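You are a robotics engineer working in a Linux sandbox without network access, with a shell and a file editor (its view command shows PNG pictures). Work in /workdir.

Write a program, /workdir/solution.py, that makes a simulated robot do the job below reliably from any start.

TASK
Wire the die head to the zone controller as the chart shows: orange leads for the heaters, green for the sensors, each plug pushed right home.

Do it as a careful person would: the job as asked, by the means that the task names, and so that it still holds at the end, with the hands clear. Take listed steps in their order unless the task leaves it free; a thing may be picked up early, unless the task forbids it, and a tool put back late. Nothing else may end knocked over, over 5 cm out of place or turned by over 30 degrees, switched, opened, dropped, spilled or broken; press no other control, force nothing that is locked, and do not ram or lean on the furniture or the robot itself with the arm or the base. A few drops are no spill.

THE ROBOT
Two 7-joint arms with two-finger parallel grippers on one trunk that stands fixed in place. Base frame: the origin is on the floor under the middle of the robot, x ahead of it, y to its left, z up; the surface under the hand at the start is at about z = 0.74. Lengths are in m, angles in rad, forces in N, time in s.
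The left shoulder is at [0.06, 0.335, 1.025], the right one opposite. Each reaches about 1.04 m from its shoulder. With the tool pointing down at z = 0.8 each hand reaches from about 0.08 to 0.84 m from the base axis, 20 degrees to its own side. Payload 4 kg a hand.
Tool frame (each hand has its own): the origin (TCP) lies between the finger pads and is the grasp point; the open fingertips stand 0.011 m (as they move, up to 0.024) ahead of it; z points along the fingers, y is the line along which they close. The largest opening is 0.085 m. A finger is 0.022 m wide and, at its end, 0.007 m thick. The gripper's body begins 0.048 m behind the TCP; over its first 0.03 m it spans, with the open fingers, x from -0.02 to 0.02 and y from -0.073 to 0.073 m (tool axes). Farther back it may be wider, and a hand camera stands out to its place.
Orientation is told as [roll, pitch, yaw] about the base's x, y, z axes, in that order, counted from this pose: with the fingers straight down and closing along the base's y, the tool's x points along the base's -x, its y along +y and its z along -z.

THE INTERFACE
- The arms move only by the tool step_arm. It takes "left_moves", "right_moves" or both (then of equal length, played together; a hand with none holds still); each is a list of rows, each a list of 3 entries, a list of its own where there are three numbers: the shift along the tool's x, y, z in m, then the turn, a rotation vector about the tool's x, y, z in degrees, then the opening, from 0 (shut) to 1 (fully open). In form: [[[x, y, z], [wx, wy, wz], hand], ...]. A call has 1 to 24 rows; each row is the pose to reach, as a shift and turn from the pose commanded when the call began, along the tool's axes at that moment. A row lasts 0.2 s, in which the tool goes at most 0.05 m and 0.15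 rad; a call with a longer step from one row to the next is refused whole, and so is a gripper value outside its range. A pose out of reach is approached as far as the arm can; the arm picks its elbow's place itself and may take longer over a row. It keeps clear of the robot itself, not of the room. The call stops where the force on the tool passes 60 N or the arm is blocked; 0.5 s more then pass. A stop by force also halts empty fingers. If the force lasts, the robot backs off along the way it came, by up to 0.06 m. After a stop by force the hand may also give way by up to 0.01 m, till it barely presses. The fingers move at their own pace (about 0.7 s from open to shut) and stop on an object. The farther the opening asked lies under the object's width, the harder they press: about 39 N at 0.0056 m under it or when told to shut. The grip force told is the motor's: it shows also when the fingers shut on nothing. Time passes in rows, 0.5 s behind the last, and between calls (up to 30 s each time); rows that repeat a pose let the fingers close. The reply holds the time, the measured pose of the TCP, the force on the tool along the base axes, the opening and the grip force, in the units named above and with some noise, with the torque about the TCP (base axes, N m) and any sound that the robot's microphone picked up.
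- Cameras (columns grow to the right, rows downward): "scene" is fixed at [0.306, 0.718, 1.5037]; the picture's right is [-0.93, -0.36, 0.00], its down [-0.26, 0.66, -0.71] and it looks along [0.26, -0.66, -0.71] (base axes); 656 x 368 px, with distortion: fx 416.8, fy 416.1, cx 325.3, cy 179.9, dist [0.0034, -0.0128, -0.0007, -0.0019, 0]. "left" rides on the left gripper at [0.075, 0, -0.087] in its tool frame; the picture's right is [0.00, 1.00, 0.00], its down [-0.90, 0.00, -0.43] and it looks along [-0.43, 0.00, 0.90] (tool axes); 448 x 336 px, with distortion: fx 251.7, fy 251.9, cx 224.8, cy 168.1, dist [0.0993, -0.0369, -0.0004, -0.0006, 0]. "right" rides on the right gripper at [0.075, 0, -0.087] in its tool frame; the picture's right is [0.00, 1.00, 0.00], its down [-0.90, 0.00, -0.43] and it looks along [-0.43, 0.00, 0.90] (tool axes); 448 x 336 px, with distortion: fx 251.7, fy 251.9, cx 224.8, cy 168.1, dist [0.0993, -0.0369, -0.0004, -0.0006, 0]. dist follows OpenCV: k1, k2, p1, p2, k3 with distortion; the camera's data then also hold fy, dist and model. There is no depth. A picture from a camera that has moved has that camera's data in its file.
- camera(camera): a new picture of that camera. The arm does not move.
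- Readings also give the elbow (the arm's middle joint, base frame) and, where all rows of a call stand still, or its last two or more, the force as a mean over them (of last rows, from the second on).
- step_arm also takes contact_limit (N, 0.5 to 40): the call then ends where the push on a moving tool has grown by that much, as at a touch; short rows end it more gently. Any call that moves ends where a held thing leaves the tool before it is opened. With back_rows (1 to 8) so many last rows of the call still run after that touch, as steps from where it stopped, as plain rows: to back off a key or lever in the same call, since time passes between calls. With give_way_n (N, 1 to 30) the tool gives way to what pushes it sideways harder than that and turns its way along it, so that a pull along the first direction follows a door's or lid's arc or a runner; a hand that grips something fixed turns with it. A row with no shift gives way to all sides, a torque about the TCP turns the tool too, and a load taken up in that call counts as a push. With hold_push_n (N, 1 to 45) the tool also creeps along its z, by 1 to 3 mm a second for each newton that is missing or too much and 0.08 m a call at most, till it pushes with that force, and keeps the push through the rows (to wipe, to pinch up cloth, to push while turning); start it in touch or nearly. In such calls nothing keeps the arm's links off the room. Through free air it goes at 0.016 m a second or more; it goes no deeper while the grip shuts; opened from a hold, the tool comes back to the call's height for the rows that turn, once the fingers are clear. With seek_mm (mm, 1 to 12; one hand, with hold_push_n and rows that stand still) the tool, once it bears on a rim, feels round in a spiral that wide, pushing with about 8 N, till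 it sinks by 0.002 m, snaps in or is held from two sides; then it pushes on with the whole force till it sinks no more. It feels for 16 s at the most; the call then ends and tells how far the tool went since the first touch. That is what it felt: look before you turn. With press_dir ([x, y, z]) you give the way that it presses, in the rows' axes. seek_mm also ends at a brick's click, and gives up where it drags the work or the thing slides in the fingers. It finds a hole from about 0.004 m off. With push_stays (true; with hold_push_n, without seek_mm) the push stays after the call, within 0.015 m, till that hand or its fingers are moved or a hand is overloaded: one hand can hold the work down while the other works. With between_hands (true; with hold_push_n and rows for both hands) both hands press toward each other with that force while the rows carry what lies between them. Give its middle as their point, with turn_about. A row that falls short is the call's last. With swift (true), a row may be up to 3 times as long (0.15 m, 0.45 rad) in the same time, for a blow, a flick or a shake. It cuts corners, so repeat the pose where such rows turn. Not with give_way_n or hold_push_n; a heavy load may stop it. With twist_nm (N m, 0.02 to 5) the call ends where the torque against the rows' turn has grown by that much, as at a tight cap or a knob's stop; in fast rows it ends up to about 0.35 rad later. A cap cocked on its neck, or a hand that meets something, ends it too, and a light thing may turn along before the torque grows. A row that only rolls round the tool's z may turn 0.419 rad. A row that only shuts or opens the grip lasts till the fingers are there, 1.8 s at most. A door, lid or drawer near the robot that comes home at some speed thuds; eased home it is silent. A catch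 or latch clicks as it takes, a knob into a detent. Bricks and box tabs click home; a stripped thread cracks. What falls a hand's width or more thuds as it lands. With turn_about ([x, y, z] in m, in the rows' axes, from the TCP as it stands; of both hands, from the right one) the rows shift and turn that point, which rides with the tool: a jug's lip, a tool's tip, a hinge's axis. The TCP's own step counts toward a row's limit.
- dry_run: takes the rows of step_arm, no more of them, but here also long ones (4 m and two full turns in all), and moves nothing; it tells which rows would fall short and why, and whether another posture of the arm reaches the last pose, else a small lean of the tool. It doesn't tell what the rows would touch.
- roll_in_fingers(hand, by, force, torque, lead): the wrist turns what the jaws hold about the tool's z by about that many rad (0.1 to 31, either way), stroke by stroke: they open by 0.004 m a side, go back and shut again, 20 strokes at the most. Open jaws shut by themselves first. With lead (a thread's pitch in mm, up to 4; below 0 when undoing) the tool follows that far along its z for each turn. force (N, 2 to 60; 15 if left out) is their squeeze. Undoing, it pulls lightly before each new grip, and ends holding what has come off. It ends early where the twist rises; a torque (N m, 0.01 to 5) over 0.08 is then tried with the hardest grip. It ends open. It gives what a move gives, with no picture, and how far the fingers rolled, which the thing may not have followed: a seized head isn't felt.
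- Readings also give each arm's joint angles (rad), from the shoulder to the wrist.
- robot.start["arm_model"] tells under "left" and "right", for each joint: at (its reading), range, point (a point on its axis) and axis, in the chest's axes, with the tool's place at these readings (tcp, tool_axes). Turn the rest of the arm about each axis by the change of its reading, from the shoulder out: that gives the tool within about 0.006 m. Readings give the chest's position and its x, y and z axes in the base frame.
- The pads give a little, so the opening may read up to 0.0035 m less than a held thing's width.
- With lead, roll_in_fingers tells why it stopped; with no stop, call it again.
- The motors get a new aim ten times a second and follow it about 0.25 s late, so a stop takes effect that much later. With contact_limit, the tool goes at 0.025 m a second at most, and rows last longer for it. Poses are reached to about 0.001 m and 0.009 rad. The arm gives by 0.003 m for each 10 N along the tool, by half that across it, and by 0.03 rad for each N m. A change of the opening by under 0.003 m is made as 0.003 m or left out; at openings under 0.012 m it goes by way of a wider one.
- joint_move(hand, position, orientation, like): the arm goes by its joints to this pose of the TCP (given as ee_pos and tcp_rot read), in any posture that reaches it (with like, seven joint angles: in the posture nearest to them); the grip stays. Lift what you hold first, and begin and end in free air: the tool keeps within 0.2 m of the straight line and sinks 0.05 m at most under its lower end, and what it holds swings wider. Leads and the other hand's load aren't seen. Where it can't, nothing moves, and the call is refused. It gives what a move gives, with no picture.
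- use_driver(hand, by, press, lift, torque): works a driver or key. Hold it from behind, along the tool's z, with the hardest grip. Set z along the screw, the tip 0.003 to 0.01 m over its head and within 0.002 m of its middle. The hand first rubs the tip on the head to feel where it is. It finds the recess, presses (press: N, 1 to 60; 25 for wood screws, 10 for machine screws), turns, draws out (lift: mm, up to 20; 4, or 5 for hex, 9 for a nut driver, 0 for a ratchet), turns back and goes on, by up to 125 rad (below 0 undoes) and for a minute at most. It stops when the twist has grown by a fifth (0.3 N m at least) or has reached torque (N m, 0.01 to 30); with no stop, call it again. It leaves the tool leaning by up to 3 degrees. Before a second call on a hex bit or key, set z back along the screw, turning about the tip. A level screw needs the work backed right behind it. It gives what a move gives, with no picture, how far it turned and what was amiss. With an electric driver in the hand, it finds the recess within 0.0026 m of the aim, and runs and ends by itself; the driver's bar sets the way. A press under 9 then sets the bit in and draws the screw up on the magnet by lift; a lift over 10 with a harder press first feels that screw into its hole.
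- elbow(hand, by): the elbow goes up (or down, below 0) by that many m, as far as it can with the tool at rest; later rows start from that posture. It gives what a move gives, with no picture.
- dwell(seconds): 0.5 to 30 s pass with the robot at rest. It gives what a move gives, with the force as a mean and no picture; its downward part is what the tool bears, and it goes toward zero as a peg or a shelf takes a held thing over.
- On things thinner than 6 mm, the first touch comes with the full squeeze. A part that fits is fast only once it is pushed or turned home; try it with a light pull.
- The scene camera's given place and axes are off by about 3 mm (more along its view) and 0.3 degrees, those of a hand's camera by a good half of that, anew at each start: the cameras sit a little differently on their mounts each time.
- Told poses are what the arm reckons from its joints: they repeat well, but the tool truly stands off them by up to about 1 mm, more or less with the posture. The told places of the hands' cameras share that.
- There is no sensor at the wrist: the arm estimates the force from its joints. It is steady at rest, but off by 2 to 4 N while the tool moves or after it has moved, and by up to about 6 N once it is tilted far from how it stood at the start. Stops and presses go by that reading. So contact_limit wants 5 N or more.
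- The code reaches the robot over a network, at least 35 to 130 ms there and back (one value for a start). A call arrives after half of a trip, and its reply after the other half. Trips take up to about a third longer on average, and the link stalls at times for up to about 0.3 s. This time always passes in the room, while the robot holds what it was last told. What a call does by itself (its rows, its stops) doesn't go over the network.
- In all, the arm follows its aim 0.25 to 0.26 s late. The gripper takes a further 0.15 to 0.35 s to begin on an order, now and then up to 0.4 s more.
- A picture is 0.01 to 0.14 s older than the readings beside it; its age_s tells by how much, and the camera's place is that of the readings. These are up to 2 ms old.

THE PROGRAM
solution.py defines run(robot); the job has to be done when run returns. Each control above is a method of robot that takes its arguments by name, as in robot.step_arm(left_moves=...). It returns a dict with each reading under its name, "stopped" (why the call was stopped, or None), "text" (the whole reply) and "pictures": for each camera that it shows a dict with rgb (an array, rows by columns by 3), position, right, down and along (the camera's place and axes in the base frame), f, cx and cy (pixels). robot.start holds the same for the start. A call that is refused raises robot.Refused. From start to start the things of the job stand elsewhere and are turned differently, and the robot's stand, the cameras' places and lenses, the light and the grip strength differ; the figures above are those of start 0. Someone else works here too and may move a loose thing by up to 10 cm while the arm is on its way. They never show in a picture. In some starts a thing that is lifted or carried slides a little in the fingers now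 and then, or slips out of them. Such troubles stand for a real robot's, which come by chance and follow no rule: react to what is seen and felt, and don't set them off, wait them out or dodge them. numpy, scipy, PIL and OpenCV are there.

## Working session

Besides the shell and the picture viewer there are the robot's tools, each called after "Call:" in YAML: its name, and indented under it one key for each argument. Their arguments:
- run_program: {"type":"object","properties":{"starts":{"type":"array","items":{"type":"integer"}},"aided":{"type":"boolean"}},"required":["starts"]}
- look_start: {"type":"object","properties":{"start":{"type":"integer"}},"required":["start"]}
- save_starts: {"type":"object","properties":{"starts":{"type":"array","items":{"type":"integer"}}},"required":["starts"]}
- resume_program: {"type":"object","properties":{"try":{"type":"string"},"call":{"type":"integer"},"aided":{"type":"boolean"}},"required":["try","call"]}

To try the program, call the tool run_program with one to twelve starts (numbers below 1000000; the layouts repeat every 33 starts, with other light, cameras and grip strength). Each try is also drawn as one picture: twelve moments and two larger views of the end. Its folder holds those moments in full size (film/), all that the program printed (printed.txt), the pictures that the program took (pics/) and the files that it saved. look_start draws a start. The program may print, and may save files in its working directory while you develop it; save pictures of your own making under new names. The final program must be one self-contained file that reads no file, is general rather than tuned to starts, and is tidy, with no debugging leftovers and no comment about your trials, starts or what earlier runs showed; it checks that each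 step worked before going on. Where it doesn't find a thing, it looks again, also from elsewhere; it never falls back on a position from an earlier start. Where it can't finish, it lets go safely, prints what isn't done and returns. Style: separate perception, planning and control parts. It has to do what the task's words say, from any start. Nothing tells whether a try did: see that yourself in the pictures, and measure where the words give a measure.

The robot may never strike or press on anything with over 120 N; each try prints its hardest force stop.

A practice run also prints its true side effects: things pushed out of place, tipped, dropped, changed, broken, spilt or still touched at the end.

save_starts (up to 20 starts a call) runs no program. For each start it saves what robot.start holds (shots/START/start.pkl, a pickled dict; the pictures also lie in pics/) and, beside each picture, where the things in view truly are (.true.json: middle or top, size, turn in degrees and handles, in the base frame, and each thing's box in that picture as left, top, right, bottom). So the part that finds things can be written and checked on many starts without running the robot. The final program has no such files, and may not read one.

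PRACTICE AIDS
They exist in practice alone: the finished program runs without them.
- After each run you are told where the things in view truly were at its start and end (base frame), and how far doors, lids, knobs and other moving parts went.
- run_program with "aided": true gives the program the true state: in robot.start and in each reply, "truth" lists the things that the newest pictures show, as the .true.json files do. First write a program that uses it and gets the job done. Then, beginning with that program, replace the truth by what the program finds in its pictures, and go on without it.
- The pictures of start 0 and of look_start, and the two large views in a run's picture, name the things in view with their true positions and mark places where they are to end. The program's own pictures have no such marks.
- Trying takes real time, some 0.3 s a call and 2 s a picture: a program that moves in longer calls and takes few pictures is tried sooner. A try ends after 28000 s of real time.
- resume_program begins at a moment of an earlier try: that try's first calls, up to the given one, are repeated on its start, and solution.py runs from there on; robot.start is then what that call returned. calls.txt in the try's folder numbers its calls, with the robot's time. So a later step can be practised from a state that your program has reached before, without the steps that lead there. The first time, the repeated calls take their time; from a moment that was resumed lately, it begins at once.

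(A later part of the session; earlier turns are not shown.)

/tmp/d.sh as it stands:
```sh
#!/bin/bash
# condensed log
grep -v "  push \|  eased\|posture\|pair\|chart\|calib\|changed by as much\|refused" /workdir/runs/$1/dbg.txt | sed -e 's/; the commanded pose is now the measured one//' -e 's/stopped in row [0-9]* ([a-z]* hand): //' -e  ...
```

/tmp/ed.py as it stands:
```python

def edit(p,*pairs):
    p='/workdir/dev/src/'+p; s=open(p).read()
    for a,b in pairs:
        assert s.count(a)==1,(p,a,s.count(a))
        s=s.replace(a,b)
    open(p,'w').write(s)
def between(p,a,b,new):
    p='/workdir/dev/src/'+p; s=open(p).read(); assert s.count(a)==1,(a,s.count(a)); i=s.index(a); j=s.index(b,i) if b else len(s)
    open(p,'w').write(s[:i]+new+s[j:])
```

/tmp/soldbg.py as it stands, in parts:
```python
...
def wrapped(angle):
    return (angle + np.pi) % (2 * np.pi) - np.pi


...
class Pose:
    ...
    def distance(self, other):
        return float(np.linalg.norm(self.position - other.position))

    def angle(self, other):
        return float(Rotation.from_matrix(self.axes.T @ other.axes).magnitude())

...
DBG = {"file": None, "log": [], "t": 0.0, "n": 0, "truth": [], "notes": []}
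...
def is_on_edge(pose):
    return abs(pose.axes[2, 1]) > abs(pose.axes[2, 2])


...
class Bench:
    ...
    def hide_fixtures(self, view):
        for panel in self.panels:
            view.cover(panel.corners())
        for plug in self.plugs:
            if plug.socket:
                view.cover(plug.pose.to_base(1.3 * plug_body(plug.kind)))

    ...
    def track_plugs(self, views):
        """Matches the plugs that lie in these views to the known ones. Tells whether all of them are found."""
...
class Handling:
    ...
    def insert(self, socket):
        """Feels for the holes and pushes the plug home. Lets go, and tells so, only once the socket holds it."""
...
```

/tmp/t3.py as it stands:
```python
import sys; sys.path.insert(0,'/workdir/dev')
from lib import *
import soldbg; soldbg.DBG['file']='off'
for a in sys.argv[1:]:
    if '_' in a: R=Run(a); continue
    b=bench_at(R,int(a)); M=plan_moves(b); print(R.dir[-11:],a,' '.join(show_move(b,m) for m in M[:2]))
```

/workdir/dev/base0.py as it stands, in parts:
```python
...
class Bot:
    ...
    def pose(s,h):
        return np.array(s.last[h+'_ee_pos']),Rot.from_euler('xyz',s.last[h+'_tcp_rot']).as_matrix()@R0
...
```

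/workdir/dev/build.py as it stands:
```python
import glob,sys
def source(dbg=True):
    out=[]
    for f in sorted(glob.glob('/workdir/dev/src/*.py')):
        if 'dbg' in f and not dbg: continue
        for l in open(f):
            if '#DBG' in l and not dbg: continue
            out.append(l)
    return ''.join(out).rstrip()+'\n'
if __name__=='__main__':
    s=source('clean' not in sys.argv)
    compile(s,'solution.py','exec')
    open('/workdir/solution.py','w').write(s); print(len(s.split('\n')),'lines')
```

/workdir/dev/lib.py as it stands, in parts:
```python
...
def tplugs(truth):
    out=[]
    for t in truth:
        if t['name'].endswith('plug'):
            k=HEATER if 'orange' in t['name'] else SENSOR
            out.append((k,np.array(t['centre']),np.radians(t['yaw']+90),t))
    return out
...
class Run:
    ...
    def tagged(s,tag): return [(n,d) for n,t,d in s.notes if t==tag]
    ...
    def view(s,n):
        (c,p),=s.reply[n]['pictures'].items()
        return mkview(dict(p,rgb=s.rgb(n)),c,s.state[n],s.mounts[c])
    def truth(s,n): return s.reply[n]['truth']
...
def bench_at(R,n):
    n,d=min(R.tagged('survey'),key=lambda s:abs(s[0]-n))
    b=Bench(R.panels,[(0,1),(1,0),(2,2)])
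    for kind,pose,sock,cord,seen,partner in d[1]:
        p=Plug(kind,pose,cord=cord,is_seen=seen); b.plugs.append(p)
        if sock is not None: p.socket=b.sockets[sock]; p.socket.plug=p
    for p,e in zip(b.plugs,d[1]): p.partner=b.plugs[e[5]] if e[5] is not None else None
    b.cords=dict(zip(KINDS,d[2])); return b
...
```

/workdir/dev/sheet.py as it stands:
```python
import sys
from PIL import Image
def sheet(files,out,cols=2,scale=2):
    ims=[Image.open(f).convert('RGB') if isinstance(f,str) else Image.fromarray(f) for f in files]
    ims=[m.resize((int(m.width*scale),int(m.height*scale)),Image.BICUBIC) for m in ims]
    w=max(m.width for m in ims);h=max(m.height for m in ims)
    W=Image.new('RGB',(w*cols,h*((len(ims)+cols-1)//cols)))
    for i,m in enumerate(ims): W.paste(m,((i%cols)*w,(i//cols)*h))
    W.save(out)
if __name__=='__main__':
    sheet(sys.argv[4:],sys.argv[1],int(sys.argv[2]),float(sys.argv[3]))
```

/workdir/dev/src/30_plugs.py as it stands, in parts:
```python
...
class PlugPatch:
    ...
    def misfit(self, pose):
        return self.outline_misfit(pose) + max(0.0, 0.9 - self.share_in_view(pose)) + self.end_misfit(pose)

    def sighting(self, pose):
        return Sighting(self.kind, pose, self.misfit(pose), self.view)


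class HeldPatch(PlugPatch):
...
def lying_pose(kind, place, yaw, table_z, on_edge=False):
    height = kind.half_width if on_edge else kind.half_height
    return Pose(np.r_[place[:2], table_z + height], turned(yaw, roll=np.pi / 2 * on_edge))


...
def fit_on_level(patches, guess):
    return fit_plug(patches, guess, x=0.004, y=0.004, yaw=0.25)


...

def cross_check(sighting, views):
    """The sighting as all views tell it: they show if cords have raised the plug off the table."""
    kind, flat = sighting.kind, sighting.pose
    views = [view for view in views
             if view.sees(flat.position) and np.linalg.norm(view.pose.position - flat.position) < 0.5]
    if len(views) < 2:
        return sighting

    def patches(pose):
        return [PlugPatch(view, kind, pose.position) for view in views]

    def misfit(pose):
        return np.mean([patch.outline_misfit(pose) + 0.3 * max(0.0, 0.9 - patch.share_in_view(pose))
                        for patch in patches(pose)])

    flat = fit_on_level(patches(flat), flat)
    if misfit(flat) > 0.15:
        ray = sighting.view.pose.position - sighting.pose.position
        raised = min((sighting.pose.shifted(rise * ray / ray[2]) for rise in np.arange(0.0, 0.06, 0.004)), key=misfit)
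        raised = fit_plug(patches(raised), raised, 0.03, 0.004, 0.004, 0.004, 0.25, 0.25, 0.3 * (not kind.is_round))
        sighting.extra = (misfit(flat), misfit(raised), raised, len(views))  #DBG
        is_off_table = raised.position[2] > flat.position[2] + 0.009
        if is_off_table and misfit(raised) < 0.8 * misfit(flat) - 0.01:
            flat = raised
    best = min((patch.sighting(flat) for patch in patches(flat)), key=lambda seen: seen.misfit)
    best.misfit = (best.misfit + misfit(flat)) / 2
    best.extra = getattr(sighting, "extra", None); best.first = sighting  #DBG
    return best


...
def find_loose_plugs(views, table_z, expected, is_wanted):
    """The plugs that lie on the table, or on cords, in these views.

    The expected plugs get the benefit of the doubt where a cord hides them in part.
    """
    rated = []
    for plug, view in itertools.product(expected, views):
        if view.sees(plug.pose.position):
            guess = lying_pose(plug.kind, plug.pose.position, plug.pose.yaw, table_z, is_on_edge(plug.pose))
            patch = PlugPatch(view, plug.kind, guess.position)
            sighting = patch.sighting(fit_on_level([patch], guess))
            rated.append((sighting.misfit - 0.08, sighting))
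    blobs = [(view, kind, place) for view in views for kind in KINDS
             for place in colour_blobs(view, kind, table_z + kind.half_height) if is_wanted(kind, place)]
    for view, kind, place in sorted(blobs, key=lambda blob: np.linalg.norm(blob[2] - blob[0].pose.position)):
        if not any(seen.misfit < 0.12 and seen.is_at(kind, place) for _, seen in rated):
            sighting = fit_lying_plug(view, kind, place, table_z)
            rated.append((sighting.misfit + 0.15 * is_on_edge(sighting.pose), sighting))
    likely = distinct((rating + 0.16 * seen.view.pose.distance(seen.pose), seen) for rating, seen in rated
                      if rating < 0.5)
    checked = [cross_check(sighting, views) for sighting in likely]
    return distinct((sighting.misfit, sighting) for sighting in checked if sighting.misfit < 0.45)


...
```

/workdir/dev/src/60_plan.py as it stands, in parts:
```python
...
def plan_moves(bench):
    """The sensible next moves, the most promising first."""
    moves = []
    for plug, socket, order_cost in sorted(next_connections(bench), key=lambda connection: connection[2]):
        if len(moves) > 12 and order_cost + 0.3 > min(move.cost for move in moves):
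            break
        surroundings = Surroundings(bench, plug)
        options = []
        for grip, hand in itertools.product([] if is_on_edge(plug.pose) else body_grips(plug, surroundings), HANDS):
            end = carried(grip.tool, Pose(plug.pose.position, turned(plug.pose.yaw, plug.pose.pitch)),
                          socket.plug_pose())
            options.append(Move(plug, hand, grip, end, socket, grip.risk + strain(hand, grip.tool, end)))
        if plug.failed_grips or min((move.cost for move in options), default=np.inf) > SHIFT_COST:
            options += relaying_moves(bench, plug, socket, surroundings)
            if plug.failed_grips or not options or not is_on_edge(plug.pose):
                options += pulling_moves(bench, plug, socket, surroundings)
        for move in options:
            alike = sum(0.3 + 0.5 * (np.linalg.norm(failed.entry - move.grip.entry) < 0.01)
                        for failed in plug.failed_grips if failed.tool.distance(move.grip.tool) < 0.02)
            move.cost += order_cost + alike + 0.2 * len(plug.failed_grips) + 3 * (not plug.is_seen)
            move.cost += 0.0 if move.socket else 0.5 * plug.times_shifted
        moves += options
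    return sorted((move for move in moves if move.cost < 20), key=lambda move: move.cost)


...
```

```bash
cd /workdir; cat > /tmp/reg.py <<'EOF'
# re-run the survey perception on recorded views, print where it differs from the record
import sys; sys.path.insert(0,'/workdir/dev')
from lib import *
import soldbg; soldbg.DBG['file']='off'
for name in sys.argv[1:]:
    R=Run(name); S=R.tagged('survey'); prev=None; cnt=0
    for n,d in S:
        b=bench_at(R,n); rec=[p.pose for p in b.plugs]
        if prev is not None:
            for p,q in zip(b.plugs,prev):
                if not p.socket: p.pose=q
        prev=rec
        views=[R.view(c) for c in [c for c in R.cams if c<=n][-d[0]:]]
        for v in views: b.hide_fixtures(v)
        b.track_plugs(views)
        for i,(p,q) in enumerate(zip(b.plugs,rec)):
            if p.socket: continue
            cnt+=1
            if p.pose.distance(q)>0.003 or p.pose.angle(q)>0.25 or not p.is_seen:
                T=min((t for t in tplugs(sum((R.truth(c) for c in [c for c in R.cams if c<=n][-d[0]:]),[])) if t[0] is p.kind),key=lambda t:np.linalg.norm(t[1]-q.position))
                print(name,n,i,p.kind.name,'seen' if p.is_seen else 'UNSEEN','new yaw %.0f edge %d'%(np.degrees(p.pose.yaw),is_on_edge(p.pose)),'old yaw %.0f edge %d'%(np.degrees(q.yaw),is_on_edge(q)),'d %.1f'%(1000*p.pose.distance(q)),'true yaw %.0f, err new %.1f old %.1f'%(np.degrees(wrapped(T[2])),1000*np.linalg.norm(T[1]-p.pose.position),1000*np.linalg.norm(T[1]-q.position)))
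    print(name,cnt,'plugs')
EOF
(python3 /tmp/reg.py 011_start7 011_start2 010_start2 > /tmp/o1.txt &  python3 /tmp/reg.py 011_start13 011_start6 011_start4 009_start14 > /tmp/o2.txt; wait); cat /tmp/o1.txt /tmp/o2.txt; python3 /tmp/t3.py 011_start13 208 352 011_start7 63 163 375 011_start6 156 322
```

```text
011_start7 255 9 sensor seen new yaw 126 edge 0 old yaw -54 edge 0 d 0.0 true yaw 127, err new 2.9 old 2.9
011_start7 329 9 sensor seen new yaw 127 edge 0 old yaw -53 edge 0 d 0.0 true yaw 127, err new 3.0 old 3.0
011_start7 375 9 sensor seen new yaw 99 edge 0 old yaw -81 edge 0 d 0.0 true yaw 100, err new 7.7 old 7.7
011_start7 392 9 sensor seen new yaw 87 edge 0 old yaw -91 edge 0 d 0.1 true yaw 87, err new 5.8 old 5.8
011_start7 514 9 sensor seen new yaw 48 edge 0 old yaw 56 edge 1 d 10.2 true yaw 45, err new 10.5 old 0.9
011_start7 655 9 sensor seen new yaw 132 edge 0 old yaw -110 edge 0 d 9.4 true yaw 72, err new 13.3 old 8.4
011_start7 749 9 sensor seen new yaw 174 edge 0 old yaw -162 edge 0 d 6.7 true yaw 127, err new 7.3 old 10.0
011_start7 141 plugs
011_start2 85 plugs
010_start2 68 5 heater seen new yaw 35 edge 0 old yaw 36 edge 0 d 3.3 true yaw 35, err new 2.0 old 4.2
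010_start2 104 5 heater seen new yaw 35 edge 0 old yaw 33 edge 0 d 5.8 true yaw 38, err new 3.5 old 6.3
010_start2 130 5 heater seen new yaw 51 edge 0 old yaw 48 edge 0 d 5.1 true yaw 54, err new 3.1 old 4.9
010_start2 165 5 heater seen new yaw 50 edge 0 old yaw 46 edge 0 d 5.9 true yaw 53, err new 3.7 old 4.6
010_start2 202 5 heater seen new yaw 50 edge 0 old yaw 47 edge 0 d 6.2 true yaw 53, err new 3.6 old 4.9
010_start2 239 5 heater seen new yaw 59 edge 0 old yaw 54 edge 0 d 6.6 true yaw 60, err new 3.2 old 6.2
010_start2 277 5 heater seen new yaw 59 edge 0 old yaw 54 edge 0 d 6.2 true yaw 60, err new 3.4 old 5.8
010_start2 315 5 heater seen new yaw 58 edge 0 old yaw 53 edge 0 d 4.6 true yaw 60, err new 3.3 old 5.4
010_start2 352 5 heater seen new yaw 58 edge 0 old yaw 53 edge 0 d 4.9 true yaw 60, err new 3.0 old 5.6
010_start2 409 5 heater seen new yaw 58 edge 0 old yaw 54 edge 0 d 4.9 true yaw 60, err new 3.0 old 5.7
010_start2 469 5 heater seen new yaw 58 edge 0 old yaw 53 edge 0 d 5.0 true yaw 60, err new 2.8 old 5.7
010_start2 565 5 heater seen new yaw 58 edge 0 old yaw 53 edge 0 d 4.9 true yaw 60, err new 2.9 old 5.6
010_start2 587 5 heater seen new yaw 58 edge 0 old yaw 53 edge 0 d 5.1 true yaw 60, err new 2.7 old 5.8
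010_start2 609 5 heater seen new yaw 58 edge 0 old yaw 53 edge 0 d 4.5 true yaw 60, err new 2.7 old 5.3
010_start2 630 5 heater seen new yaw 57 edge 0 old yaw 53 edge 0 d 5.4 true yaw 60, err new 3.1 old 5.9
010_start2 664 5 heater seen new yaw 58 edge 0 old yaw 54 edge 0 d 4.4 true yaw 60, err new 2.6 old 5.2
010_start2 685 5 heater seen new yaw 53 edge 0 old yaw 50 edge 0 d 5.1 true yaw 57, err new 3.3 old 5.7
010_start2 705 5 heater seen new yaw 64 edge 0 old yaw 67 edge 0 d 6.2 true yaw 64, err new 3.6 old 5.0
010_start2 747 5 heater seen new yaw 52 edge 0 old yaw 57 edge 0 d 3.8 true yaw 52, err new 3.2 old 4.8
010_start2 770 5 heater seen new yaw 52 edge 0 old yaw 56 edge 0 d 3.5 true yaw 51, err new 2.3 old 4.4
010_start2 126 plugs
011_start13 126 plugs
011_start6 376 8 sensor seen new yaw 4 edge 0 old yaw -2 edge 1 d 6.3 true yaw -3, err new 6.8 old 1.7
011_start6 114 plugs
011_start4 81 plugs
009_start14 138 plugs
011_start13 208 11s-0.04>5r33e-30,45(1.1/-0.2) 11s-0.04>5l33e-30,45(1.1/0.1)
011_start13 352 8s+0.17>9r22e0,45(0.3/1.4) 8s+0.17>9r12e0,45(0.3/1.4)
/011_start7 63 2h+0.12>CORD[-0.25 -0.01]l3(0.0/0.7) 2h+0.12>CORD[-0.25 -0.01]r3(0.0/0.7)
/011_start7 163 2h+0.04>CORD[-0.32 -0.  ]r3e0,-25(0.4/0.5) 2h+0.04>CORD[-0.32 -0.  ]l3e0,-25(0.4/0.5)
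/011_start7 375 2h+0.06>4r33(2.0/0.7) 2h+0.06>CORD[-0.3   0.09]r3(1.0/1.2)
/011_start6 156 8s+0.06>1r12e0,25(1.7/0.4) 8s+0.06>1l12e0,25(1.7/0.4)
/011_start6 322 8s+0.12>[-0.07  0.05]r22e0,-25(0.2/0.1) 8s+0.12>[-0.07  0.04]r33e0,-25(0.2/0.1)
```

```bash
cd /workdir; cat > /tmp/p2.py <<'EOF'
import sys; sys.path.insert(0,'/tmp')
from ed import *
edit('30_plugs.py',
("""def cross_check(sighting, views):
    \"\"\"The sighting as all views tell it: they show if cords have raised the plug off the table.\"\"\"
""","""def cross_check(sighting, views, table_z):
    \"\"\"The sighting as all views tell it: they show if the plug stands on edge or is raised off the table by cords.\"\"\"
"""),
("""    flat = fit_on_level(patches(flat), flat)
    if misfit(flat) > 0.15:
        ray = sighting.view.pose.position - sighting.pose.position
""","""    flat = fit_on_level(patches(flat), flat)
    if misfit(flat) > 0.12 and not kind.is_round:
        tipped = lying_pose(kind, flat.position, flat.yaw, table_z, not is_on_edge(flat))
        flat = min(flat, fit_on_level(patches(tipped), tipped), key=lambda pose: misfit(pose) + 0.03 * is_on_edge(pose))
    if misfit(flat) > 0.15:
        ray = sighting.view.pose.position - sighting.pose.position
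"""),
("cross_check(sighting, views) for","cross_check(sighting, views, table_z) for"))
edit('60_plan.py',("alike = sum(0.3 + 0.5 *","alike = sum(0.6 + 0.4 *"))
EOF
python3 /tmp/p2.py; (python3 /tmp/reg.py 011_start7 011_start2 009_start4 > /tmp/o1.txt &  python3 /tmp/reg.py 011_start13 011_start6 011_start4 009_start19 > /tmp/o2.txt; wait); cat /tmp/o1.txt /tmp/o2.txt
```

```text
011_start7 255 9 sensor seen new yaw 126 edge 0 old yaw -54 edge 0 d 0.0 true yaw 127, err new 2.9 old 2.9
011_start7 329 9 sensor seen new yaw 127 edge 0 old yaw -53 edge 0 d 0.0 true yaw 127, err new 3.0 old 3.0
011_start7 375 9 sensor seen new yaw 99 edge 0 old yaw -81 edge 0 d 0.0 true yaw 100, err new 7.7 old 7.7
011_start7 392 9 sensor seen new yaw 87 edge 0 old yaw -91 edge 0 d 0.1 true yaw 87, err new 5.8 old 5.8
011_start7 432 9 sensor seen new yaw 69 edge 1 old yaw 70 edge 0 d 6.8 true yaw 71, err new 4.5 old 11.2
011_start7 492 9 sensor seen new yaw 58 edge 1 old yaw 50 edge 0 d 7.7 true yaw 47, err new 4.9 old 10.7
011_start7 514 9 sensor seen new yaw 57 edge 1 old yaw 56 edge 1 d 5.2 true yaw 45, err new 4.9 old 0.9
011_start7 655 9 sensor seen new yaw 132 edge 0 old yaw -110 edge 0 d 9.4 true yaw 72, err new 13.3 old 8.4
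011_start7 675 9 sensor seen new yaw 73 edge 1 old yaw 179 edge 0 d 16.5 true yaw 74, err new 5.2 old 15.9
011_start7 732 9 sensor seen new yaw 166 edge 1 old yaw -170 edge 0 d 5.8 true yaw 106, err new 8.9 old 10.7
011_start7 749 9 sensor seen new yaw 166 edge 1 old yaw -162 edge 0 d 8.4 true yaw 127, err new 1.9 old 10.0
011_start7 141 plugs
011_start2 85 plugs
009_start4 458 11 sensor seen new yaw -43 edge 0 old yaw -46 edge 0 d 9.7 true yaw 0, err new 163.7 old 166.0
009_start4 470 11 sensor seen new yaw -43 edge 0 old yaw -40 edge 0 d 3.2 true yaw 0, err new 165.4 old 163.5
009_start4 482 3 heater seen new yaw -83 edge 0 old yaw -84 edge 0 d 3.0 true yaw 102, err new 2.9 old 3.1
009_start4 482 11 sensor seen new yaw -42 edge 0 old yaw -41 edge 0 d 10.7 true yaw 0, err new 163.6 old 163.0
009_start4 494 11 sensor seen new yaw -42 edge 0 old yaw -41 edge 0 d 10.5 true yaw 0, err new 163.8 old 163.2
009_start4 506 11 sensor seen new yaw -42 edge 0 old yaw -41 edge 0 d 10.9 true yaw 0, err new 163.6 old 162.9
009_start4 518 11 sensor seen new yaw -43 edge 0 old yaw -41 edge 0 d 3.3 true yaw 0, err new 165.3 old 163.2
009_start4 539 11 sensor seen new yaw -42 edge 0 old yaw -41 edge 0 d 10.7 true yaw 0, err new 163.6 old 163.0
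009_start4 560 11 sensor seen new yaw -44 edge 0 old yaw -41 edge 0 d 3.5 true yaw 0, err new 165.5 old 163.3
009_start4 586 11 sensor seen new yaw -44 edge 0 old yaw -41 edge 0 d 3.3 true yaw 0, err new 165.4 old 163.3
009_start4 609 11 sensor seen new yaw -43 edge 0 old yaw -41 edge 0 d 3.1 true yaw 0, err new 165.1 old 163.1
009_start4 630 11 sensor seen new yaw -43 edge 0 old yaw -43 edge 0 d 13.8 true yaw 0, err new 155.7 old 153.1
009_start4 642 11 sensor seen new yaw -42 edge 0 old yaw -42 edge 0 d 13.7 true yaw 0, err new 155.6 old 153.1
009_start4 654 11 sensor seen new yaw -43 edge 0 old yaw -42 edge 0 d 13.7 true yaw 0, err new 155.5 old 153.2
009_start4 675 11 sensor seen new yaw -21 edge 0 old yaw -19 edge 0 d 9.7 true yaw 0, err new 185.3 old 188.9
009_start4 732 11 sensor seen new yaw -34 edge 1 old yaw -30 edge 0 d 6.1 true yaw 0, err new 160.4 old 161.0
009_start4 744 11 sensor seen new yaw -34 edge 1 old yaw -30 edge 0 d 6.0 true yaw 0, err new 160.3 old 160.9
009_start4 756 11 sensor seen new yaw -34 edge 1 old yaw -30 edge 0 d 6.1 true yaw 0, err new 160.4 old 161.0
009_start4 768 11 sensor seen new yaw -34 edge 1 old yaw -30 edge 0 d 6.0 true yaw 0, err new 160.3 old 161.0
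009_start4 780 11 sensor seen new yaw -33 edge 1 old yaw -29 edge 0 d 6.0 true yaw 0, err new 160.5 old 161.2
009_start4 822 11 sensor seen new yaw -68 edge 1 old yaw -48 edge 0 d 6.0 true yaw 0, err new 179.0 old 179.1
009_start4 864 11 sensor seen new yaw -82 edge 1 old yaw -76 edge 0 d 5.6 true yaw 0, err new 226.8 old 226.7
009_start4 876 11 sensor seen new yaw -82 edge 1 old yaw -76 edge 0 d 5.6 true yaw 0, err new 226.6 old 226.9
009_start4 888 11 sensor seen new yaw -82 edge 1 old yaw -77 edge 0 d 5.6 true yaw 0, err new 226.7 old 227.0
009_start4 169 plugs
011_start13 126 plugs
011_start6 114 plugs
011_start4 81 plugs
009_start19 458 5 heater seen new yaw -73 edge 0 old yaw -67 edge 0 d 36.3 true yaw 75, err new 3.0 old 33.9
009_start19 112 plugs
```

```bash
cd /workdir; python3 dev/build.py && python3 -c "import solution"
```

```text
1845 lines
```

Call:
run_program:
  starts: [7,3,5,8,9,14,18,19]
  aided: true

```text
start 7: the program ran to its end; ended at 1214 s after 859 calls; force stops 0; side effects: none; picture: runs/012_start7/film.png
truly, at the start (base frame, m): orange heater lead middle [0.518, 0.422, 0.743]; orange heater plug middle [0.642, 0.513, 0.749], turned -70.0 degrees; orange heater plug middle [0.671, 0.432, 0.749], turned -70.0 degrees; green sensor lead middle [0.416, 0.229, 0.743]; green sensor plug middle [0.564, 0.296, 0.747], turned -78.0 degrees; green sensor plug middle [0.56, 0.208, 0.747], turned -82.0 degrees; orange heater lead middle [0.397, 0.133, 0.743]; orange heater plug middle [0.536, 0.166, 0.749], turned -98.0 degrees; orange heater plug middle [0.551, 0.08, 0.749], turned -95.0 degrees; green sensor lead middle [0.411, -0.047, 0.743]; green sensor plug middle [0.552, 0.012, 0.747], turned -83.0 degrees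; green sensor plug middle [0.562, -0.073, 0.747], turned -83.0 degrees; orange heater lead middle [0.395, -0.206, 0.743]; orange heater plug middle [0.533, -0.141, 0.749], turned -81.0 degrees; orange heater plug middle [0.547, -0.226, 0.749], turned -81.0 degrees; green sensor lead middle [0.458, -0.326, 0.743]
truly, at the end (base frame, m): orange heater lead middle [0.567, 0.112, 0.779]; orange heater plug middle [0.648, -0.087, 0.79], turned -90.0 degrees; orange heater plug middle [0.652, 0.325, 0.79], turned -90.0 degrees; green sensor lead middle [0.544, 0.164, 0.765]; green sensor plug middle [0.652, 0.279, 0.79], turned -90.0 degrees; green sensor plug middle [0.563, 0.06, 0.757], turned -50.0 degrees; orange heater lead middle [0.582, 0.006, 0.774]; orange heater plug middle [0.649, 0.141, 0.789], turned 91.0 degrees; orange heater plug middle [0.652, -0.179, 0.79], turned -90.0 degrees; green sensor lead middle [0.526, 0.037, 0.761]; green sensor plug middle [0.651, 0.185, 0.79], turned -86.0 degrees; green sensor plug middle [0.652, -0.041, 0.79], turned -90.0 degrees; orange heater lead middle [0.56, 0.097, 0.758]; orange heater plug middle [0.652, 0.005, 0.79], turned -90.0 degrees; orange heater plug middle [0.652, 0.233, 0.79], turned -90.0 degrees; green sensor lead middle [0.561, -0.064, 0.775]
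Stopped: too many tries have failed
fails 17 shifts 3 extra pushes 0
Not done: sensor socket 2 of the die head is empty

start 3: the program ran to its end; ended at 861 s after 640 calls; force stops 0; side effects: none; picture: runs/012_start3/film.png
truly, at the start (base frame, m): orange heater lead middle [0.495, 0.319, 0.743]; orange heater plug middle [0.633, 0.387, 0.749], turned -80.0 degrees; orange heater plug middle [0.647, 0.301, 0.749], turned -80.0 degrees; green sensor lead middle [0.441, 0.165, 0.743]; green sensor plug middle [0.593, 0.192, 0.747], turned -96.0 degrees; green sensor plug middle [0.584, 0.107, 0.747], turned -96.0 degrees; orange heater lead middle [0.467, 0.02, 0.743]; orange heater plug middle [0.614, 0.066, 0.749], turned -89.0 degrees; orange heater plug middle [0.615, -0.021, 0.749], turned -89.0 degrees; green sensor lead middle [0.468, -0.101, 0.743]; green sensor plug middle [0.618, -0.069, 0.747], turned -94.0 degrees; green sensor plug middle [0.612, -0.155, 0.747], turned -94.0 degrees; orange heater lead middle [0.381, -0.227, 0.743]; orange heater plug middle [0.532, -0.199, 0.749], turned -96.0 degrees; orange heater plug middle [0.523, -0.285, 0.749], turned -96.0 degrees; green sensor lead middle [0.529, -0.503, 0.743]
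truly, at the end (base frame, m): orange heater lead middle [0.542, 0.018, 0.764]; orange heater plug middle [0.652, -0.095, 0.79], turned -90.0 degrees; orange heater plug middle [0.652, 0.133, 0.79], turned -90.0 degrees; green sensor lead middle [0.557, -0.03, 0.759]; green sensor plug middle [0.652, 0.178, 0.79], turned -87.0 degrees; green sensor plug middle [0.651, -0.232, 0.79], turned -95.0 degrees; orange heater lead middle [0.574, 0.018, 0.764]; orange heater plug middle [0.652, 0.225, 0.79], turned -90.0 degrees; orange heater plug middle [0.651, -0.187, 0.789], turned -90.0 degrees; green sensor lead middle [0.523, -0.015, 0.758]; green sensor plug middle [0.652, 0.087, 0.79], turned -90.0 degrees; green sensor plug middle [0.652, -0.141, 0.79], turned -90.0 degrees; orange heater lead middle [0.529, -0.119, 0.762]; orange heater plug middle [0.652, 0.041, 0.79], turned -90.0 degrees; orange heater plug middle [0.652, -0.279, 0.79], turned -90.0 degrees; green sensor lead middle [0.528, -0.16, 0.764]
fails 4 shifts 1 extra pushes 2
All plugs are home.

start 5: the program ran to its end; ended at 714 s after 523 calls; force stops 0; side effects: none; picture: runs/012_start5/film.png
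truly, at the start (base frame, m): orange heater lead middle [0.47, 0.226, 0.743]; orange heater plug middle [0.579, 0.334, 0.749], turned -62.0 degrees; orange heater plug middle [0.62, 0.257, 0.749], turned -62.0 degrees; green sensor lead middle [0.441, 0.095, 0.743]; green sensor plug middle [0.586, 0.147, 0.747], turned -87.0 degrees; green sensor plug middle [0.591, 0.061, 0.747], turned -87.0 degrees; orange heater lead middle [0.457, -0.017, 0.743]; orange heater plug middle [0.608, 0.014, 0.749], turned -95.0 degrees; orange heater plug middle [0.6, -0.072, 0.749], turned -95.0 degrees; green sensor lead middle [0.378, -0.121, 0.743]; green sensor plug middle [0.532, -0.112, 0.747], turned -103.0 degrees; green sensor plug middle [0.513, -0.196, 0.747], turned -103.0 degrees; orange heater lead middle [0.359, -0.269, 0.743]; orange heater plug middle [0.514, -0.249, 0.749], turned -97.0 degrees; orange heater plug middle [0.495, -0.327, 0.749], turned -94.0 degrees; green sensor lead middle [0.386, -0.375, 0.743]
truly, at the end (base frame, m): orange heater lead middle [0.54, -0.032, 0.763]; orange heater plug middle [0.652, -0.145, 0.789], turned -90.0 degrees; orange heater plug middle [0.652, 0.083, 0.79], turned -90.0 degrees; green sensor lead middle [0.554, -0.071, 0.763]; green sensor plug middle [0.652, 0.129, 0.79], turned -90.0 degrees; green sensor plug middle [0.651, -0.282, 0.79], turned -94.0 degrees; orange heater lead middle [0.557, -0.033, 0.765]; orange heater plug middle [0.652, 0.175, 0.79], turned -90.0 degrees; orange heater plug middle [0.652, -0.237, 0.79], turned -90.0 degrees; green sensor lead middle [0.519, -0.079, 0.756]; green sensor plug middle [0.652, 0.037, 0.79], turned -90.0 degrees; green sensor plug middle [0.652, -0.191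, 0.79], turned -90.0 degrees; orange heater lead middle [0.553, -0.155, 0.77]; orange heater plug middle [0.652, -0.009, 0.79], turned -90.0 degrees; orange heater plug middle [0.652, -0.329, 0.79], turned -90.0 degrees; green sensor lead middle [0.542, -0.219, 0.771]
fails 1 shifts 0 extra pushes 1
All plugs are home.

start 8: the program ran to its end; ended at 742 s after 561 calls; force stops 0; side effects: none; picture: runs/012_start8/film.png
truly, at the start (base frame, m): orange heater lead middle [0.499, 0.286, 0.743]; orange heater plug middle [0.639, 0.348, 0.749], turned -82.0 degrees; orange heater plug middle [0.651, 0.263, 0.749], turned -82.0 degrees; green sensor lead middle [0.4, 0.105, 0.743]; green sensor plug middle [0.545, 0.158, 0.747], turned -81.0 degrees; green sensor plug middle [0.549, 0.071, 0.747], turned -86.0 degrees; orange heater lead middle [0.398, -0.013, 0.743]; orange heater plug middle [0.542, 0.025, 0.749], turned -84.0 degrees; orange heater plug middle [0.548, -0.06, 0.749], turned -96.0 degrees; green sensor lead middle [0.304, -0.15, 0.742]; green sensor plug middle [0.452, -0.107, 0.747], turned -89.0 degrees; green sensor plug middle [0.452, -0.193, 0.747], turned -90.0 degrees; orange heater lead middle [0.358, -0.261, 0.743]; orange heater plug middle [0.513, -0.253, 0.749], turned -105.0 degrees; orange heater plug middle [0.49, -0.337, 0.749], turned -105.0 degrees; green sensor lead middle [0.369, -0.416, 0.743]
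truly, at the end (base frame, m): orange heater lead middle [0.487, -0.021, 0.767]; orange heater plug middle [0.602, -0.145, 0.79], turned -91.0 degrees; orange heater plug middle [0.602, 0.083, 0.79], turned -90.0 degrees; green sensor lead middle [0.505, -0.077, 0.776]; green sensor plug middle [0.603, 0.129, 0.79], turned -90.0 degrees; green sensor plug middle [0.602, -0.283, 0.79], turned -90.0 degrees; orange heater lead middle [0.508, -0.032, 0.761]; orange heater plug middle [0.602, 0.175, 0.79], turned -90.0 degrees; orange heater plug middle [0.602, -0.237, 0.79], turned -90.0 degrees; green sensor lead middle [0.466, -0.079, 0.76]; green sensor plug middle [0.602, 0.037, 0.79], turned -90.0 degrees; green sensor plug middle [0.602, -0.191, 0.79], turned -90.0 degrees; orange heater lead middle [0.479, -0.17, 0.763]; orange heater plug middle [0.602, -0.009, 0.79], turned -90.0 degrees; orange heater plug middle [0.602, -0.329, 0.79], turned -90.0 degrees; green sensor lead middle [0.492, -0.215, 0.773]
fails 0 shifts 3 extra pushes 1
All plugs are home.

start 9: the program ran to its end; ended at 666 s after 514 calls; force stops 0; side effects: none; picture: runs/012_start9/film.png
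truly, at the start (base frame, m): orange heater lead middle [0.599, 0.431, 0.743]; orange heater plug middle [0.752, 0.443, 0.749], turned -102.0 degrees; orange heater plug middle [0.734, 0.358, 0.749], turned -102.0 degrees; green sensor lead middle [0.491, 0.197, 0.743]; green sensor plug middle [0.634, 0.248, 0.747], turned -84.0 degrees; green sensor plug middle [0.644, 0.162, 0.747], turned -84.0 degrees; orange heater lead middle [0.467, 0.158, 0.743]; orange heater plug middle [0.613, 0.205, 0.749], turned -88.0 degrees; orange heater plug middle [0.615, 0.119, 0.749], turned -88.0 degrees; green sensor lead middle [0.398, 0.012, 0.742]; green sensor plug middle [0.543, 0.063, 0.747], turned -87.0 degrees; green sensor plug middle [0.548, -0.023, 0.747], turned -87.0 degrees; orange heater lead middle [0.468, -0.169, 0.743]; orange heater plug middle [0.622, -0.169, 0.749], turned -107.0 degrees; orange heater plug middle [0.597, -0.252, 0.749], turned -107.0 degrees; green sensor lead middle [0.518, -0.321, 0.743]
truly, at the end (base frame, m): orange heater lead middle [0.581, 0.076, 0.775]; orange heater plug middle [0.702, -0.045, 0.79], turned -90.0 degrees; orange heater plug middle [0.702, 0.183, 0.79], turned -90.0 degrees; green sensor lead middle [0.604, 0.023, 0.775]; green sensor plug middle [0.703, 0.229, 0.79], turned -90.0 degrees; green sensor plug middle [0.702, -0.183, 0.79], turned -90.0 degrees; orange heater lead middle [0.608, 0.07, 0.761]; orange heater plug middle [0.702, 0.275, 0.79], turned -90.0 degrees; orange heater plug middle [0.702, -0.137, 0.79], turned -91.0 degrees; green sensor lead middle [0.567, 0.021, 0.759]; green sensor plug middle [0.703, 0.137, 0.79], turned -90.0 degrees; green sensor plug middle [0.702, -0.091,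 0.79], turned -90.0 degrees; orange heater lead middle [0.579, -0.07, 0.763]; orange heater plug middle [0.702, 0.091, 0.79], turned -90.0 degrees; orange heater plug middle [0.702, -0.229, 0.79], turned -90.0 degrees; green sensor lead middle [0.592, -0.114, 0.772]
fails 0 shifts 2 extra pushes 0
All plugs are home.

start 14: the program ran to its end; ended at 728 s after 556 calls; force stops 0; side effects: none; picture: runs/012_start14/film.png
truly, at the start (base frame, m): orange heater lead middle [0.554, 0.349, 0.743]; orange heater plug middle [0.683, 0.432, 0.749], turned -74.0 degrees; orange heater plug middle [0.707, 0.348, 0.749], turned -74.0 degrees; green sensor lead middle [0.493, 0.198, 0.743]; green sensor plug middle [0.638, 0.26, 0.747], turned -80.0 degrees; green sensor plug middle [0.642, 0.174, 0.747], turned -83.0 degrees; orange heater lead middle [0.459, 0.081, 0.743]; orange heater plug middle [0.591, 0.124, 0.749], turned -93.0 degrees; orange heater plug middle [0.62, 0.043, 0.749], turned -95.0 degrees; green sensor lead middle [0.442, -0.087, 0.743]; green sensor plug middle [0.576, -0.012, 0.747], turned -76.0 degrees; green sensor plug middle [0.595, -0.096, 0.747], turned -76.0 degrees; orange heater lead middle [0.526, -0.249, 0.744]; orange heater plug middle [0.658, -0.172, 0.749], turned -81.0 degrees; orange heater plug middle [0.672, -0.258, 0.749], turned -81.0 degrees; green sensor lead middle [0.425, -0.202, 0.743]
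truly, at the end (base frame, m): orange heater lead middle [0.585, 0.076, 0.764]; orange heater plug middle [0.701, -0.045, 0.789], turned -91.0 degrees; orange heater plug middle [0.702, 0.183, 0.79], turned -90.0 degrees; green sensor lead middle [0.606, 0.026, 0.767]; green sensor plug middle [0.702, 0.229, 0.79], turned -90.0 degrees; green sensor plug middle [0.702, -0.183, 0.79], turned -90.0 degrees; orange heater lead middle [0.608, 0.064, 0.766]; orange heater plug middle [0.702, 0.275, 0.79], turned -89.0 degrees; orange heater plug middle [0.702, -0.137, 0.79], turned -90.0 degrees; green sensor lead middle [0.586, 0.052, 0.756]; green sensor plug middle [0.702, 0.137, 0.79], turned -90.0 degrees; green sensor plug middle [0.702, -0.091, 0.79], turned -90.0 degrees; orange heater lead middle [0.58, -0.078, 0.76]; orange heater plug middle [0.702, 0.091, 0.79], turned -90.0 degrees; orange heater plug middle [0.702, -0.229, 0.79], turned -90.0 degrees; green sensor lead middle [0.58, -0.115, 0.761]
fails 0 shifts 3 extra pushes 1
All plugs are home.

start 18: the program ran to its end; ended at 703 s after 534 calls; force stops 0; side effects: none; picture: runs/012_start18/film.png
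truly, at the start (base frame, m): orange heater lead middle [0.558, 0.479, 0.743]; orange heater plug middle [0.708, 0.511, 0.749], turned -94.0 degrees; orange heater plug middle [0.701, 0.425, 0.749], turned -94.0 degrees; green sensor lead middle [0.478, 0.325, 0.743]; green sensor plug middle [0.63, 0.301, 0.747], turned -115.0 degrees; green sensor plug middle [0.594, 0.223, 0.747], turned -115.0 degrees; orange heater lead middle [0.512, 0.152, 0.743]; orange heater plug middle [0.664, 0.176, 0.749], turned -97.0 degrees; orange heater plug middle [0.652, 0.091, 0.749], turned -97.0 degrees; green sensor lead middle [0.458, 0.01, 0.743]; green sensor plug middle [0.61, 0.036, 0.747], turned -97.0 degrees; green sensor plug middle [0.6, -0.049, 0.747], turned -97.0 degrees; orange heater lead middle [0.451, -0.157, 0.744]; orange heater plug middle [0.607, -0.131, 0.749], turned -92.0 degrees; orange heater plug middle [0.587, -0.222, 0.749], turned -99.0 degrees; green sensor lead middle [0.529, -0.2, 0.743]
truly, at the end (base frame, m): orange heater lead middle [0.61, 0.119, 0.766]; orange heater plug middle [0.702, 0.005, 0.79], turned -90.0 degrees; orange heater plug middle [0.702, 0.233, 0.79], turned -90.0 degrees; green sensor lead middle [0.608, 0.07, 0.768]; green sensor plug middle [0.702, 0.279, 0.79], turned -90.0 degrees; green sensor plug middle [0.702, -0.133, 0.79], turned -90.0 degrees; orange heater lead middle [0.608, 0.123, 0.765]; orange heater plug middle [0.702, 0.325, 0.789], turned -91.0 degrees; orange heater plug middle [0.702, -0.087, 0.79], turned -90.0 degrees; green sensor lead middle [0.568, 0.066, 0.758]; green sensor plug middle [0.702, 0.187, 0.79], turned -90.0 degrees; green sensor plug middle [0.702, -0.041, 0.79], turned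 -90.0 degrees; orange heater lead middle [0.579, -0.021, 0.763]; orange heater plug middle [0.702, 0.141, 0.79], turned -90.0 degrees; orange heater plug middle [0.702, -0.179, 0.79], turned -90.0 degrees; green sensor lead middle [0.579, -0.064, 0.763]
fails 0 shifts 1 extra pushes 2
All plugs are home.

start 19: the program ran to its end; ended at 652 s after 518 calls; force stops 0; side effects: none; picture: runs/012_start19/film.png
truly, at the start (base frame, m): orange heater lead middle [0.521, 0.437, 0.743]; orange heater plug middle [0.671, 0.406, 0.749], turned -118.0 degrees; orange heater plug middle [0.63, 0.329, 0.749], turned -118.0 degrees; green sensor lead middle [0.44, 0.161, 0.743]; green sensor plug middle [0.585, 0.213, 0.747], turned -87.0 degrees; green sensor plug middle [0.59, 0.127, 0.747], turned -87.0 degrees; orange heater lead middle [0.473, -0.031, 0.746]; orange heater plug middle [0.616, 0.018, 0.749], turned -89.0 degrees; orange heater plug middle [0.617, -0.068, 0.749], turned -89.0 degrees; green sensor lead middle [0.371, -0.004, 0.742]; green sensor plug middle [0.522, 0.024, 0.747], turned -95.0 degrees; green sensor plug middle [0.514, -0.061, 0.747], turned -96.0 degrees; orange heater lead middle [0.45, -0.341, 0.743]; orange heater plug middle [0.563, -0.236, 0.749], turned -63.0 degrees; orange heater plug middle [0.6, -0.314, 0.749], turned -67.0 degrees; green sensor lead middle [0.399, -0.444, 0.744]
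truly, at the end (base frame, m): orange heater lead middle [0.537, 0.024, 0.766]; orange heater plug middle [0.652, -0.095, 0.79], turned -90.0 degrees; orange heater plug middle [0.652, 0.133, 0.79], turned -90.0 degrees; green sensor lead middle [0.555, -0.028, 0.771]; green sensor plug middle [0.653, 0.179, 0.79], turned -90.0 degrees; green sensor plug middle [0.652, -0.233, 0.79], turned -90.0 degrees; orange heater lead middle [0.556, -0.034, 0.772]; orange heater plug middle [0.65, 0.098, 0.762], turned -86.0 degrees; orange heater plug middle [0.652, -0.187, 0.79], turned -90.0 degrees; green sensor lead middle [0.516, -0.039, 0.759]; green sensor plug middle [0.649, 0.087, 0.79], turned -91.0 degrees; green sensor plug middle [0.652, -0.141, 0.79], turned -90.0 degrees; orange heater lead middle [0.529, -0.118, 0.762]; orange heater plug middle [0.652, 0.041, 0.79], turned -90.0 degrees; orange heater plug middle [0.652, -0.279, 0.79], turned -90.0 degrees; green sensor lead middle [0.542, -0.165, 0.776]
Stopped: none of the remaining plugs can be found and reached
fails 0 shifts 0 extra pushes 2
Not done: heater socket 1 of the controller is empty
```

```bash
cd /workdir; cat > /tmp/e.sh <<'EOF'
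#!/bin/bash
# only the unusual
/tmp/d.sh $1 | grep -v " held\|shut 0.0[12][0-9]*$\| aim 0.[01]\|pushed.* 1$\|touch \[ [0-9]\.\| in \[.* 1$" | sed -e 's/heater/H/;s/sensor/S/;s/== plug //;s/ lean / /;s/entry \[0. 0.\] //;s/risk 0.00 //'
EOF
/tmp/e.sh 012_start19; echo;  /tmp/e.sh 012_start7
```

```text
#31 11 S [-0.144 0.075] -7 -> 3 left 12 cost 0.50
#34 aim 0.25 0.5 1 [-0.4 -0.8 -0.5] yaw 0 tilt 90
#47 touch [10. 0. -1.2] [-2. 1. -2.]
#55 pushed [ 7.2 -0.2 0. ] [-20. 1. 1.] 0
#61 WIGGLE 21.0 [ 0.3 -0.2 -0.1] [-19. 2. 2.]
#63 pushed [ 0.9 -0.1 -0.2] [-22. 2. 2.] 0
#65 in [ 2.5 -0.2 -1.2] 0
#69 THUMB S socket 2 of the controller 5.0 [ 0.1 -0.1 0.2] 0.0109
#75 WIGGLE 21.0 [ 3.9 -0.3 -0.3] [-20. 1. 3.]
#78 WIGGLE 27.0 [ 4.6 -0.1 -0.3] [-25. 3. 2.]
#81 pushed [4.9 0. 0. ] [-33. 3. 3.] 0
#94 moved 4 [-0.04 0.06] [-0.01 0.14] 65 0.19 
#94 moved 6 [-0.15 -0.01] [-0.14 0.00] -27 0.05 
#94 6 S [-0.141 0. ] -27 -> 7 right 12 risk 1.08 cost -0.43
#112 touch [10.2 0.3 -0.5] [-1. -0. -2.]
#132 1 H [-0.101 -0.186] 28 -> 4 right 12 cost 0.68
#168 0 H [-0.06 -0.268] -54 -> 10 right 12 cost -1.47
#202 7 S [-0.081 0.262] 4 -> 1 left 12 cost 0.51
#236 10 S [-0.075 0.176] 4 -> 9 right 12 entry [-60. 0.] risk 0.30 cost -1.21
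#260 pushed [1.2 0. 0.2] [-20. -2. 3.] 0
#265 WIGGLE 21.0 [ 0.1 0.1 -0.1] [-19. -1. 2.]
#267 pushed [0.9 0. 0.2] [-21. -2. 3.] 0
#269 in [ 7.1 -0.2 -1.1] 0
#273 THUMB S socket 2 of the die head 7.1 [0.6 0.7 0.3] 0.0109
#278 WIGGLE 21.0 [ 3.4 -0.7 -0.4] [-21. -1. 2.]
#296 5 H [-0.046 -0.031] -13 -> 8 right 12 cost 0.58
#330 3 H [-0.035 0.379] -27 -> 2 left 12 cost 0.50
#365 2 H [0.01 0.457] 26 -> 6 left 12 cost -1.42
#401 8 S [-0.127 -0.332] 1 -> 11 right 12 cost 0.74
#416 touch [7.5 0.1 0. ] [ 2. 1. -1.]
#436 9 S [-0.11 -0.419] -6 -> 5 right 12 cost -1.35
#452 touch [10.7 0.3 -0.1] [-2. 0. -0.]
#493 EXTRA survey 12 []
#514 EXTRA survey 12 []

#30 2 H [-0.129 0.115] -8 -> 4 right 12 cost 0.65
#32 FAILED
#42 3 H [-0.114 0.029] -6 -> 10 right 12 cost 0.65
#75 moved 2 [-0.129 0.11] [-0.10 0.12] 38 0.052 
#75 2 H [-0.105 0.123] 38 -> [-0.224 0.018] left 3 CORD cost 0.53
#82 shut 0.0032
#97 moved 7 [-0.10 0.24] [-0.14 0.20] 47 0.04 
#97 moved 9 [-0.10 0.15] [-0.15 0.10] 57 0.04 
#97 11 S [-0.104 -0.124] 7 -> 7 right 12 cost 1.71
#132 10 S [-0.113 -0.038] 1 -> 3 left 12 cost -1.55
#166 7 S [-0.141 0.203] 47 -> 1 left 12 cost 0.72
#200 2 H [-0.154 0.074] 43 -> [-0.315 -0.16 ] left 3 CORD cost 1.56
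#207 shut 0.0032
#222 moved 2 [-0.22 -0.05] [-0.21 -0.07] 11 0.07 
#222 moved 9 [-0.15 0.10] [-0.20 -0.03] 54 0.11 
#222 5 H [-0.132 -0.192] 9 -> 6 left 12 cost 0.52
#256 4 H [-0.116 -0.283] -58 -> 2 left 12 entry [20. 0.] risk 0.10 cost -1.27
#295 moved 2 [-0.21 -0.08] [-0.20 -0.05] -52 0.115 
#295 moved 9 [-0.20 -0.039 ] [-0.17 -0.04] -17 0.09 
#295 6 S [-0.061 -0.335] 0 -> 11 right 12 cost 0.49
#330 8 S [-0.061 -0.421] 0 -> 5 right 12 cost -1.42
#367 9 S [-0.17 -0.045] -16 -> 9 right 12 risk 2.85 cost 1.33
#380 TUG [-0.6 3.5 -0.9]
#388 FAILED
#398 moved 2 [-0.20 -0.05] [-0.25 -0.05] -110 0.052 
#398 2 H [-0.258 -0.055] -110 -> 4 left 12 entry [ 0. -45.] risk 0.32 cost -0.73
#436 moved 9 [-0.16 -0.04] [-0.11 0.04] -159 0.09 
#436 9 S [-0.117 0.044] -159 -> [-0.215 0.03 ] left 12 risk 2.00 cost 1.88
#439 aim 0.22 4.9 151 [-4.2 3.4 8.4] yaw -25 tilt 72
#439 FAILED
#449 0 H [0.008 0.382] 21 -> [-0.118 0.333] left 3 CORD cost 1.96
#456 shut 0.0032
#471 0 H [-0.058 0.356] 23 -> 0 left 12 cost 0.50
#507 1 H [-0.023 0.462] 20 -> 8 left 12 cost -1.45
#542 9 S [-0.115 0.044] -156 -> [-0.215 0.03 ] left 12 risk 2.00 cost 3.08
#545 FAILED
#555 9 S [-0.116 0.044] -158 -> [-0.215 0.03 ] left 12 risk 2.00 cost 4.28
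#558 aim 0.27 3.5 160 [-4.5 4.6 7.4] yaw -14 tilt 73
#558 FAILED
#568 9 S [-0.115 0.044] -157 -> [-0.215 0.03 ] left 12 risk 2.00 cost 5.48
#571 aim 0.27 3.2 164 [-4.7 4.9 7.4] yaw -12 tilt 73
#571 FAILED
#581 9 S [-0.115 0.044] -156 -> [-0.215 0.03 ] left 12 risk 2.00 cost 6.68
#584 aim 0.42 2.1 1 [ 5.2 -6.3 7.4] yaw -177 tilt 73
#594 TUG [ 2.8 3.5 -4.8]
#598 FAILED
#608 9 S [-0.114 0.037] -164 -> [-0.215 0.03 ] left 12 risk 2.00 cost 7.87
#611 FAILED
#621 moved 9 [-0.11 0.04] [-0.11 0.03] 18 0.27 
#621 9 S [-0.113 0.037] 18 -> 9 right 33 risk 2.00 cost 2.58
#624 aim 0.72 0.4 2 [-2.3 3.6 7.4] yaw 4 tilt 71
#636 TUG [ 0.1 1.1 -3.7]
#637 TUG [ 0.6 2.3 -4.4]
#638 TUG [ 0.1 5.4 -4.9]
#642 FAILED
#652 moved 9 [-0.11 0.03] [-0.10 0.03] -4 0.14 UP 10 7
#652 9 S [-0.101 0.036] -4 -> [-0.257 -0.061] left 22 entry [-60. 25.] CORD risk 0.43 cost 3.59
#660 shut 0.0029
#662 TUG [2.8 3.6 1.8]
#663 TUG [1.2 2.7 2.1]
#664 TUG [2.5 2.9 1.3]
#667 FAILED
#677 moved 9 [-0.10 0.03] [-0.08 0.04] -176 0.10 
#677 9 S [-0.083 0.041] -176 -> [-0.215 0.06 ] left 12 risk 2.00 cost 3.52
#680 aim 0.21 1.6 4 [ 5.5 -0.4 7.4] yaw 177 tilt 90
#689 TUG [-5.5 -3.4 -9.9]
#693 FAILED
#703 9 S [-0.088 0.042] 179 -> [-0.215 0.06 ] left 12 risk 2.00 cost 4.70
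#714 TUG [-4.2 -4.1 -5.8]
#718 FAILED
#728 9 S [-0.084 0.034] -166 -> [-0.215 0.06 ] left 12 risk 2.00 cost 5.94
#731 aim 0.26 3.3 12 [ 6.8 -5.2 10.4] yaw 163 tilt 91
#739 TUG [-7.6 -4.2 -9.6]
#743 FAILED
#753 9 S [-0.086 0.029] 165 -> [-0.25 0.03] left 12 risk 2.00 cost 7.18
#756 aim 0.44 0.9 2 [ 3.5 -2.1 8.4] yaw -152 tilt 78
#759 FAILED
#769 9 S [-0.091 0.028] -179 -> [-0.247 0.051] right 33 risk 2.00 cost 7.59
#772 aim 0.3 1.9 4 [-2.3 -1.6 8.4] yaw -172 tilt 81
#781 TUG [ 3.6 -1.4 -2.1]
#782 TUG [ 4.2 -1.4 -1.7]
#783 TUG [ 4.5 -0.8 -2.5]
#787 FAILED
#788 ~ step_arm None pop
#797 EMPTY H socket 1 of the controller [(0.0), (0.0), (0.018105693)]
#797 moved 0 [-0.01 0.27] [-0.15 0.18] 17 0.06 
#797 moved 9 [-0.09 0.02] [-0.09 0.01] 173 0.17 
#797 0 H [-0.16 0.19] 17 -> 0 left 12 entry [-30. 25.] risk 1.88 cost 0.71
#835 9 S [-0.099 0.011] 172 -> [-0.25 0.03] left 12 risk 2.00 cost 5.55
#838 aim 0.42 0.4 1 [ 0.2 -1.5 12.4] yaw -128 tilt 68
#843 shut 0.0379
#845 FAILED
#855 9 S [-0.102 0.009] 171 -> [-0.25 0.03] left 12 risk 2.00 cost 5.74
#858 aim 0.25 3.2 153 [-1.4 1.2 11.4] yaw 22 tilt 70
#858 FAILED
```

```bash
cd /workdir; python3 /tmp/mos.py 012_start19 31,94,132,330,401,493; grep "pair\|moved 4" runs/012_start19/dbg.txt | cut -c1-150
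```

```text
[70 #31] pair 0 1 -0.264 -0.186 1.7385 26 21
[70 #31] pair 2 3 0.455 0.379 1.5809 20 27
[70 #31] pair 4 5 0.068 -0.018 0.3712 64 63
[70 #31] pair 9 8 -0.418 -0.332 1.5315 15 16
[70 #31] pair 10 7 0.176 0.263 1.5406 21 21
[70 #31] pair 11 6 0.075 -0.011 1.8728 1 16
[150 #94] moved 4 [-0.0477  0.0684] [-0.0142  0.1481] 65 0.1983  
```

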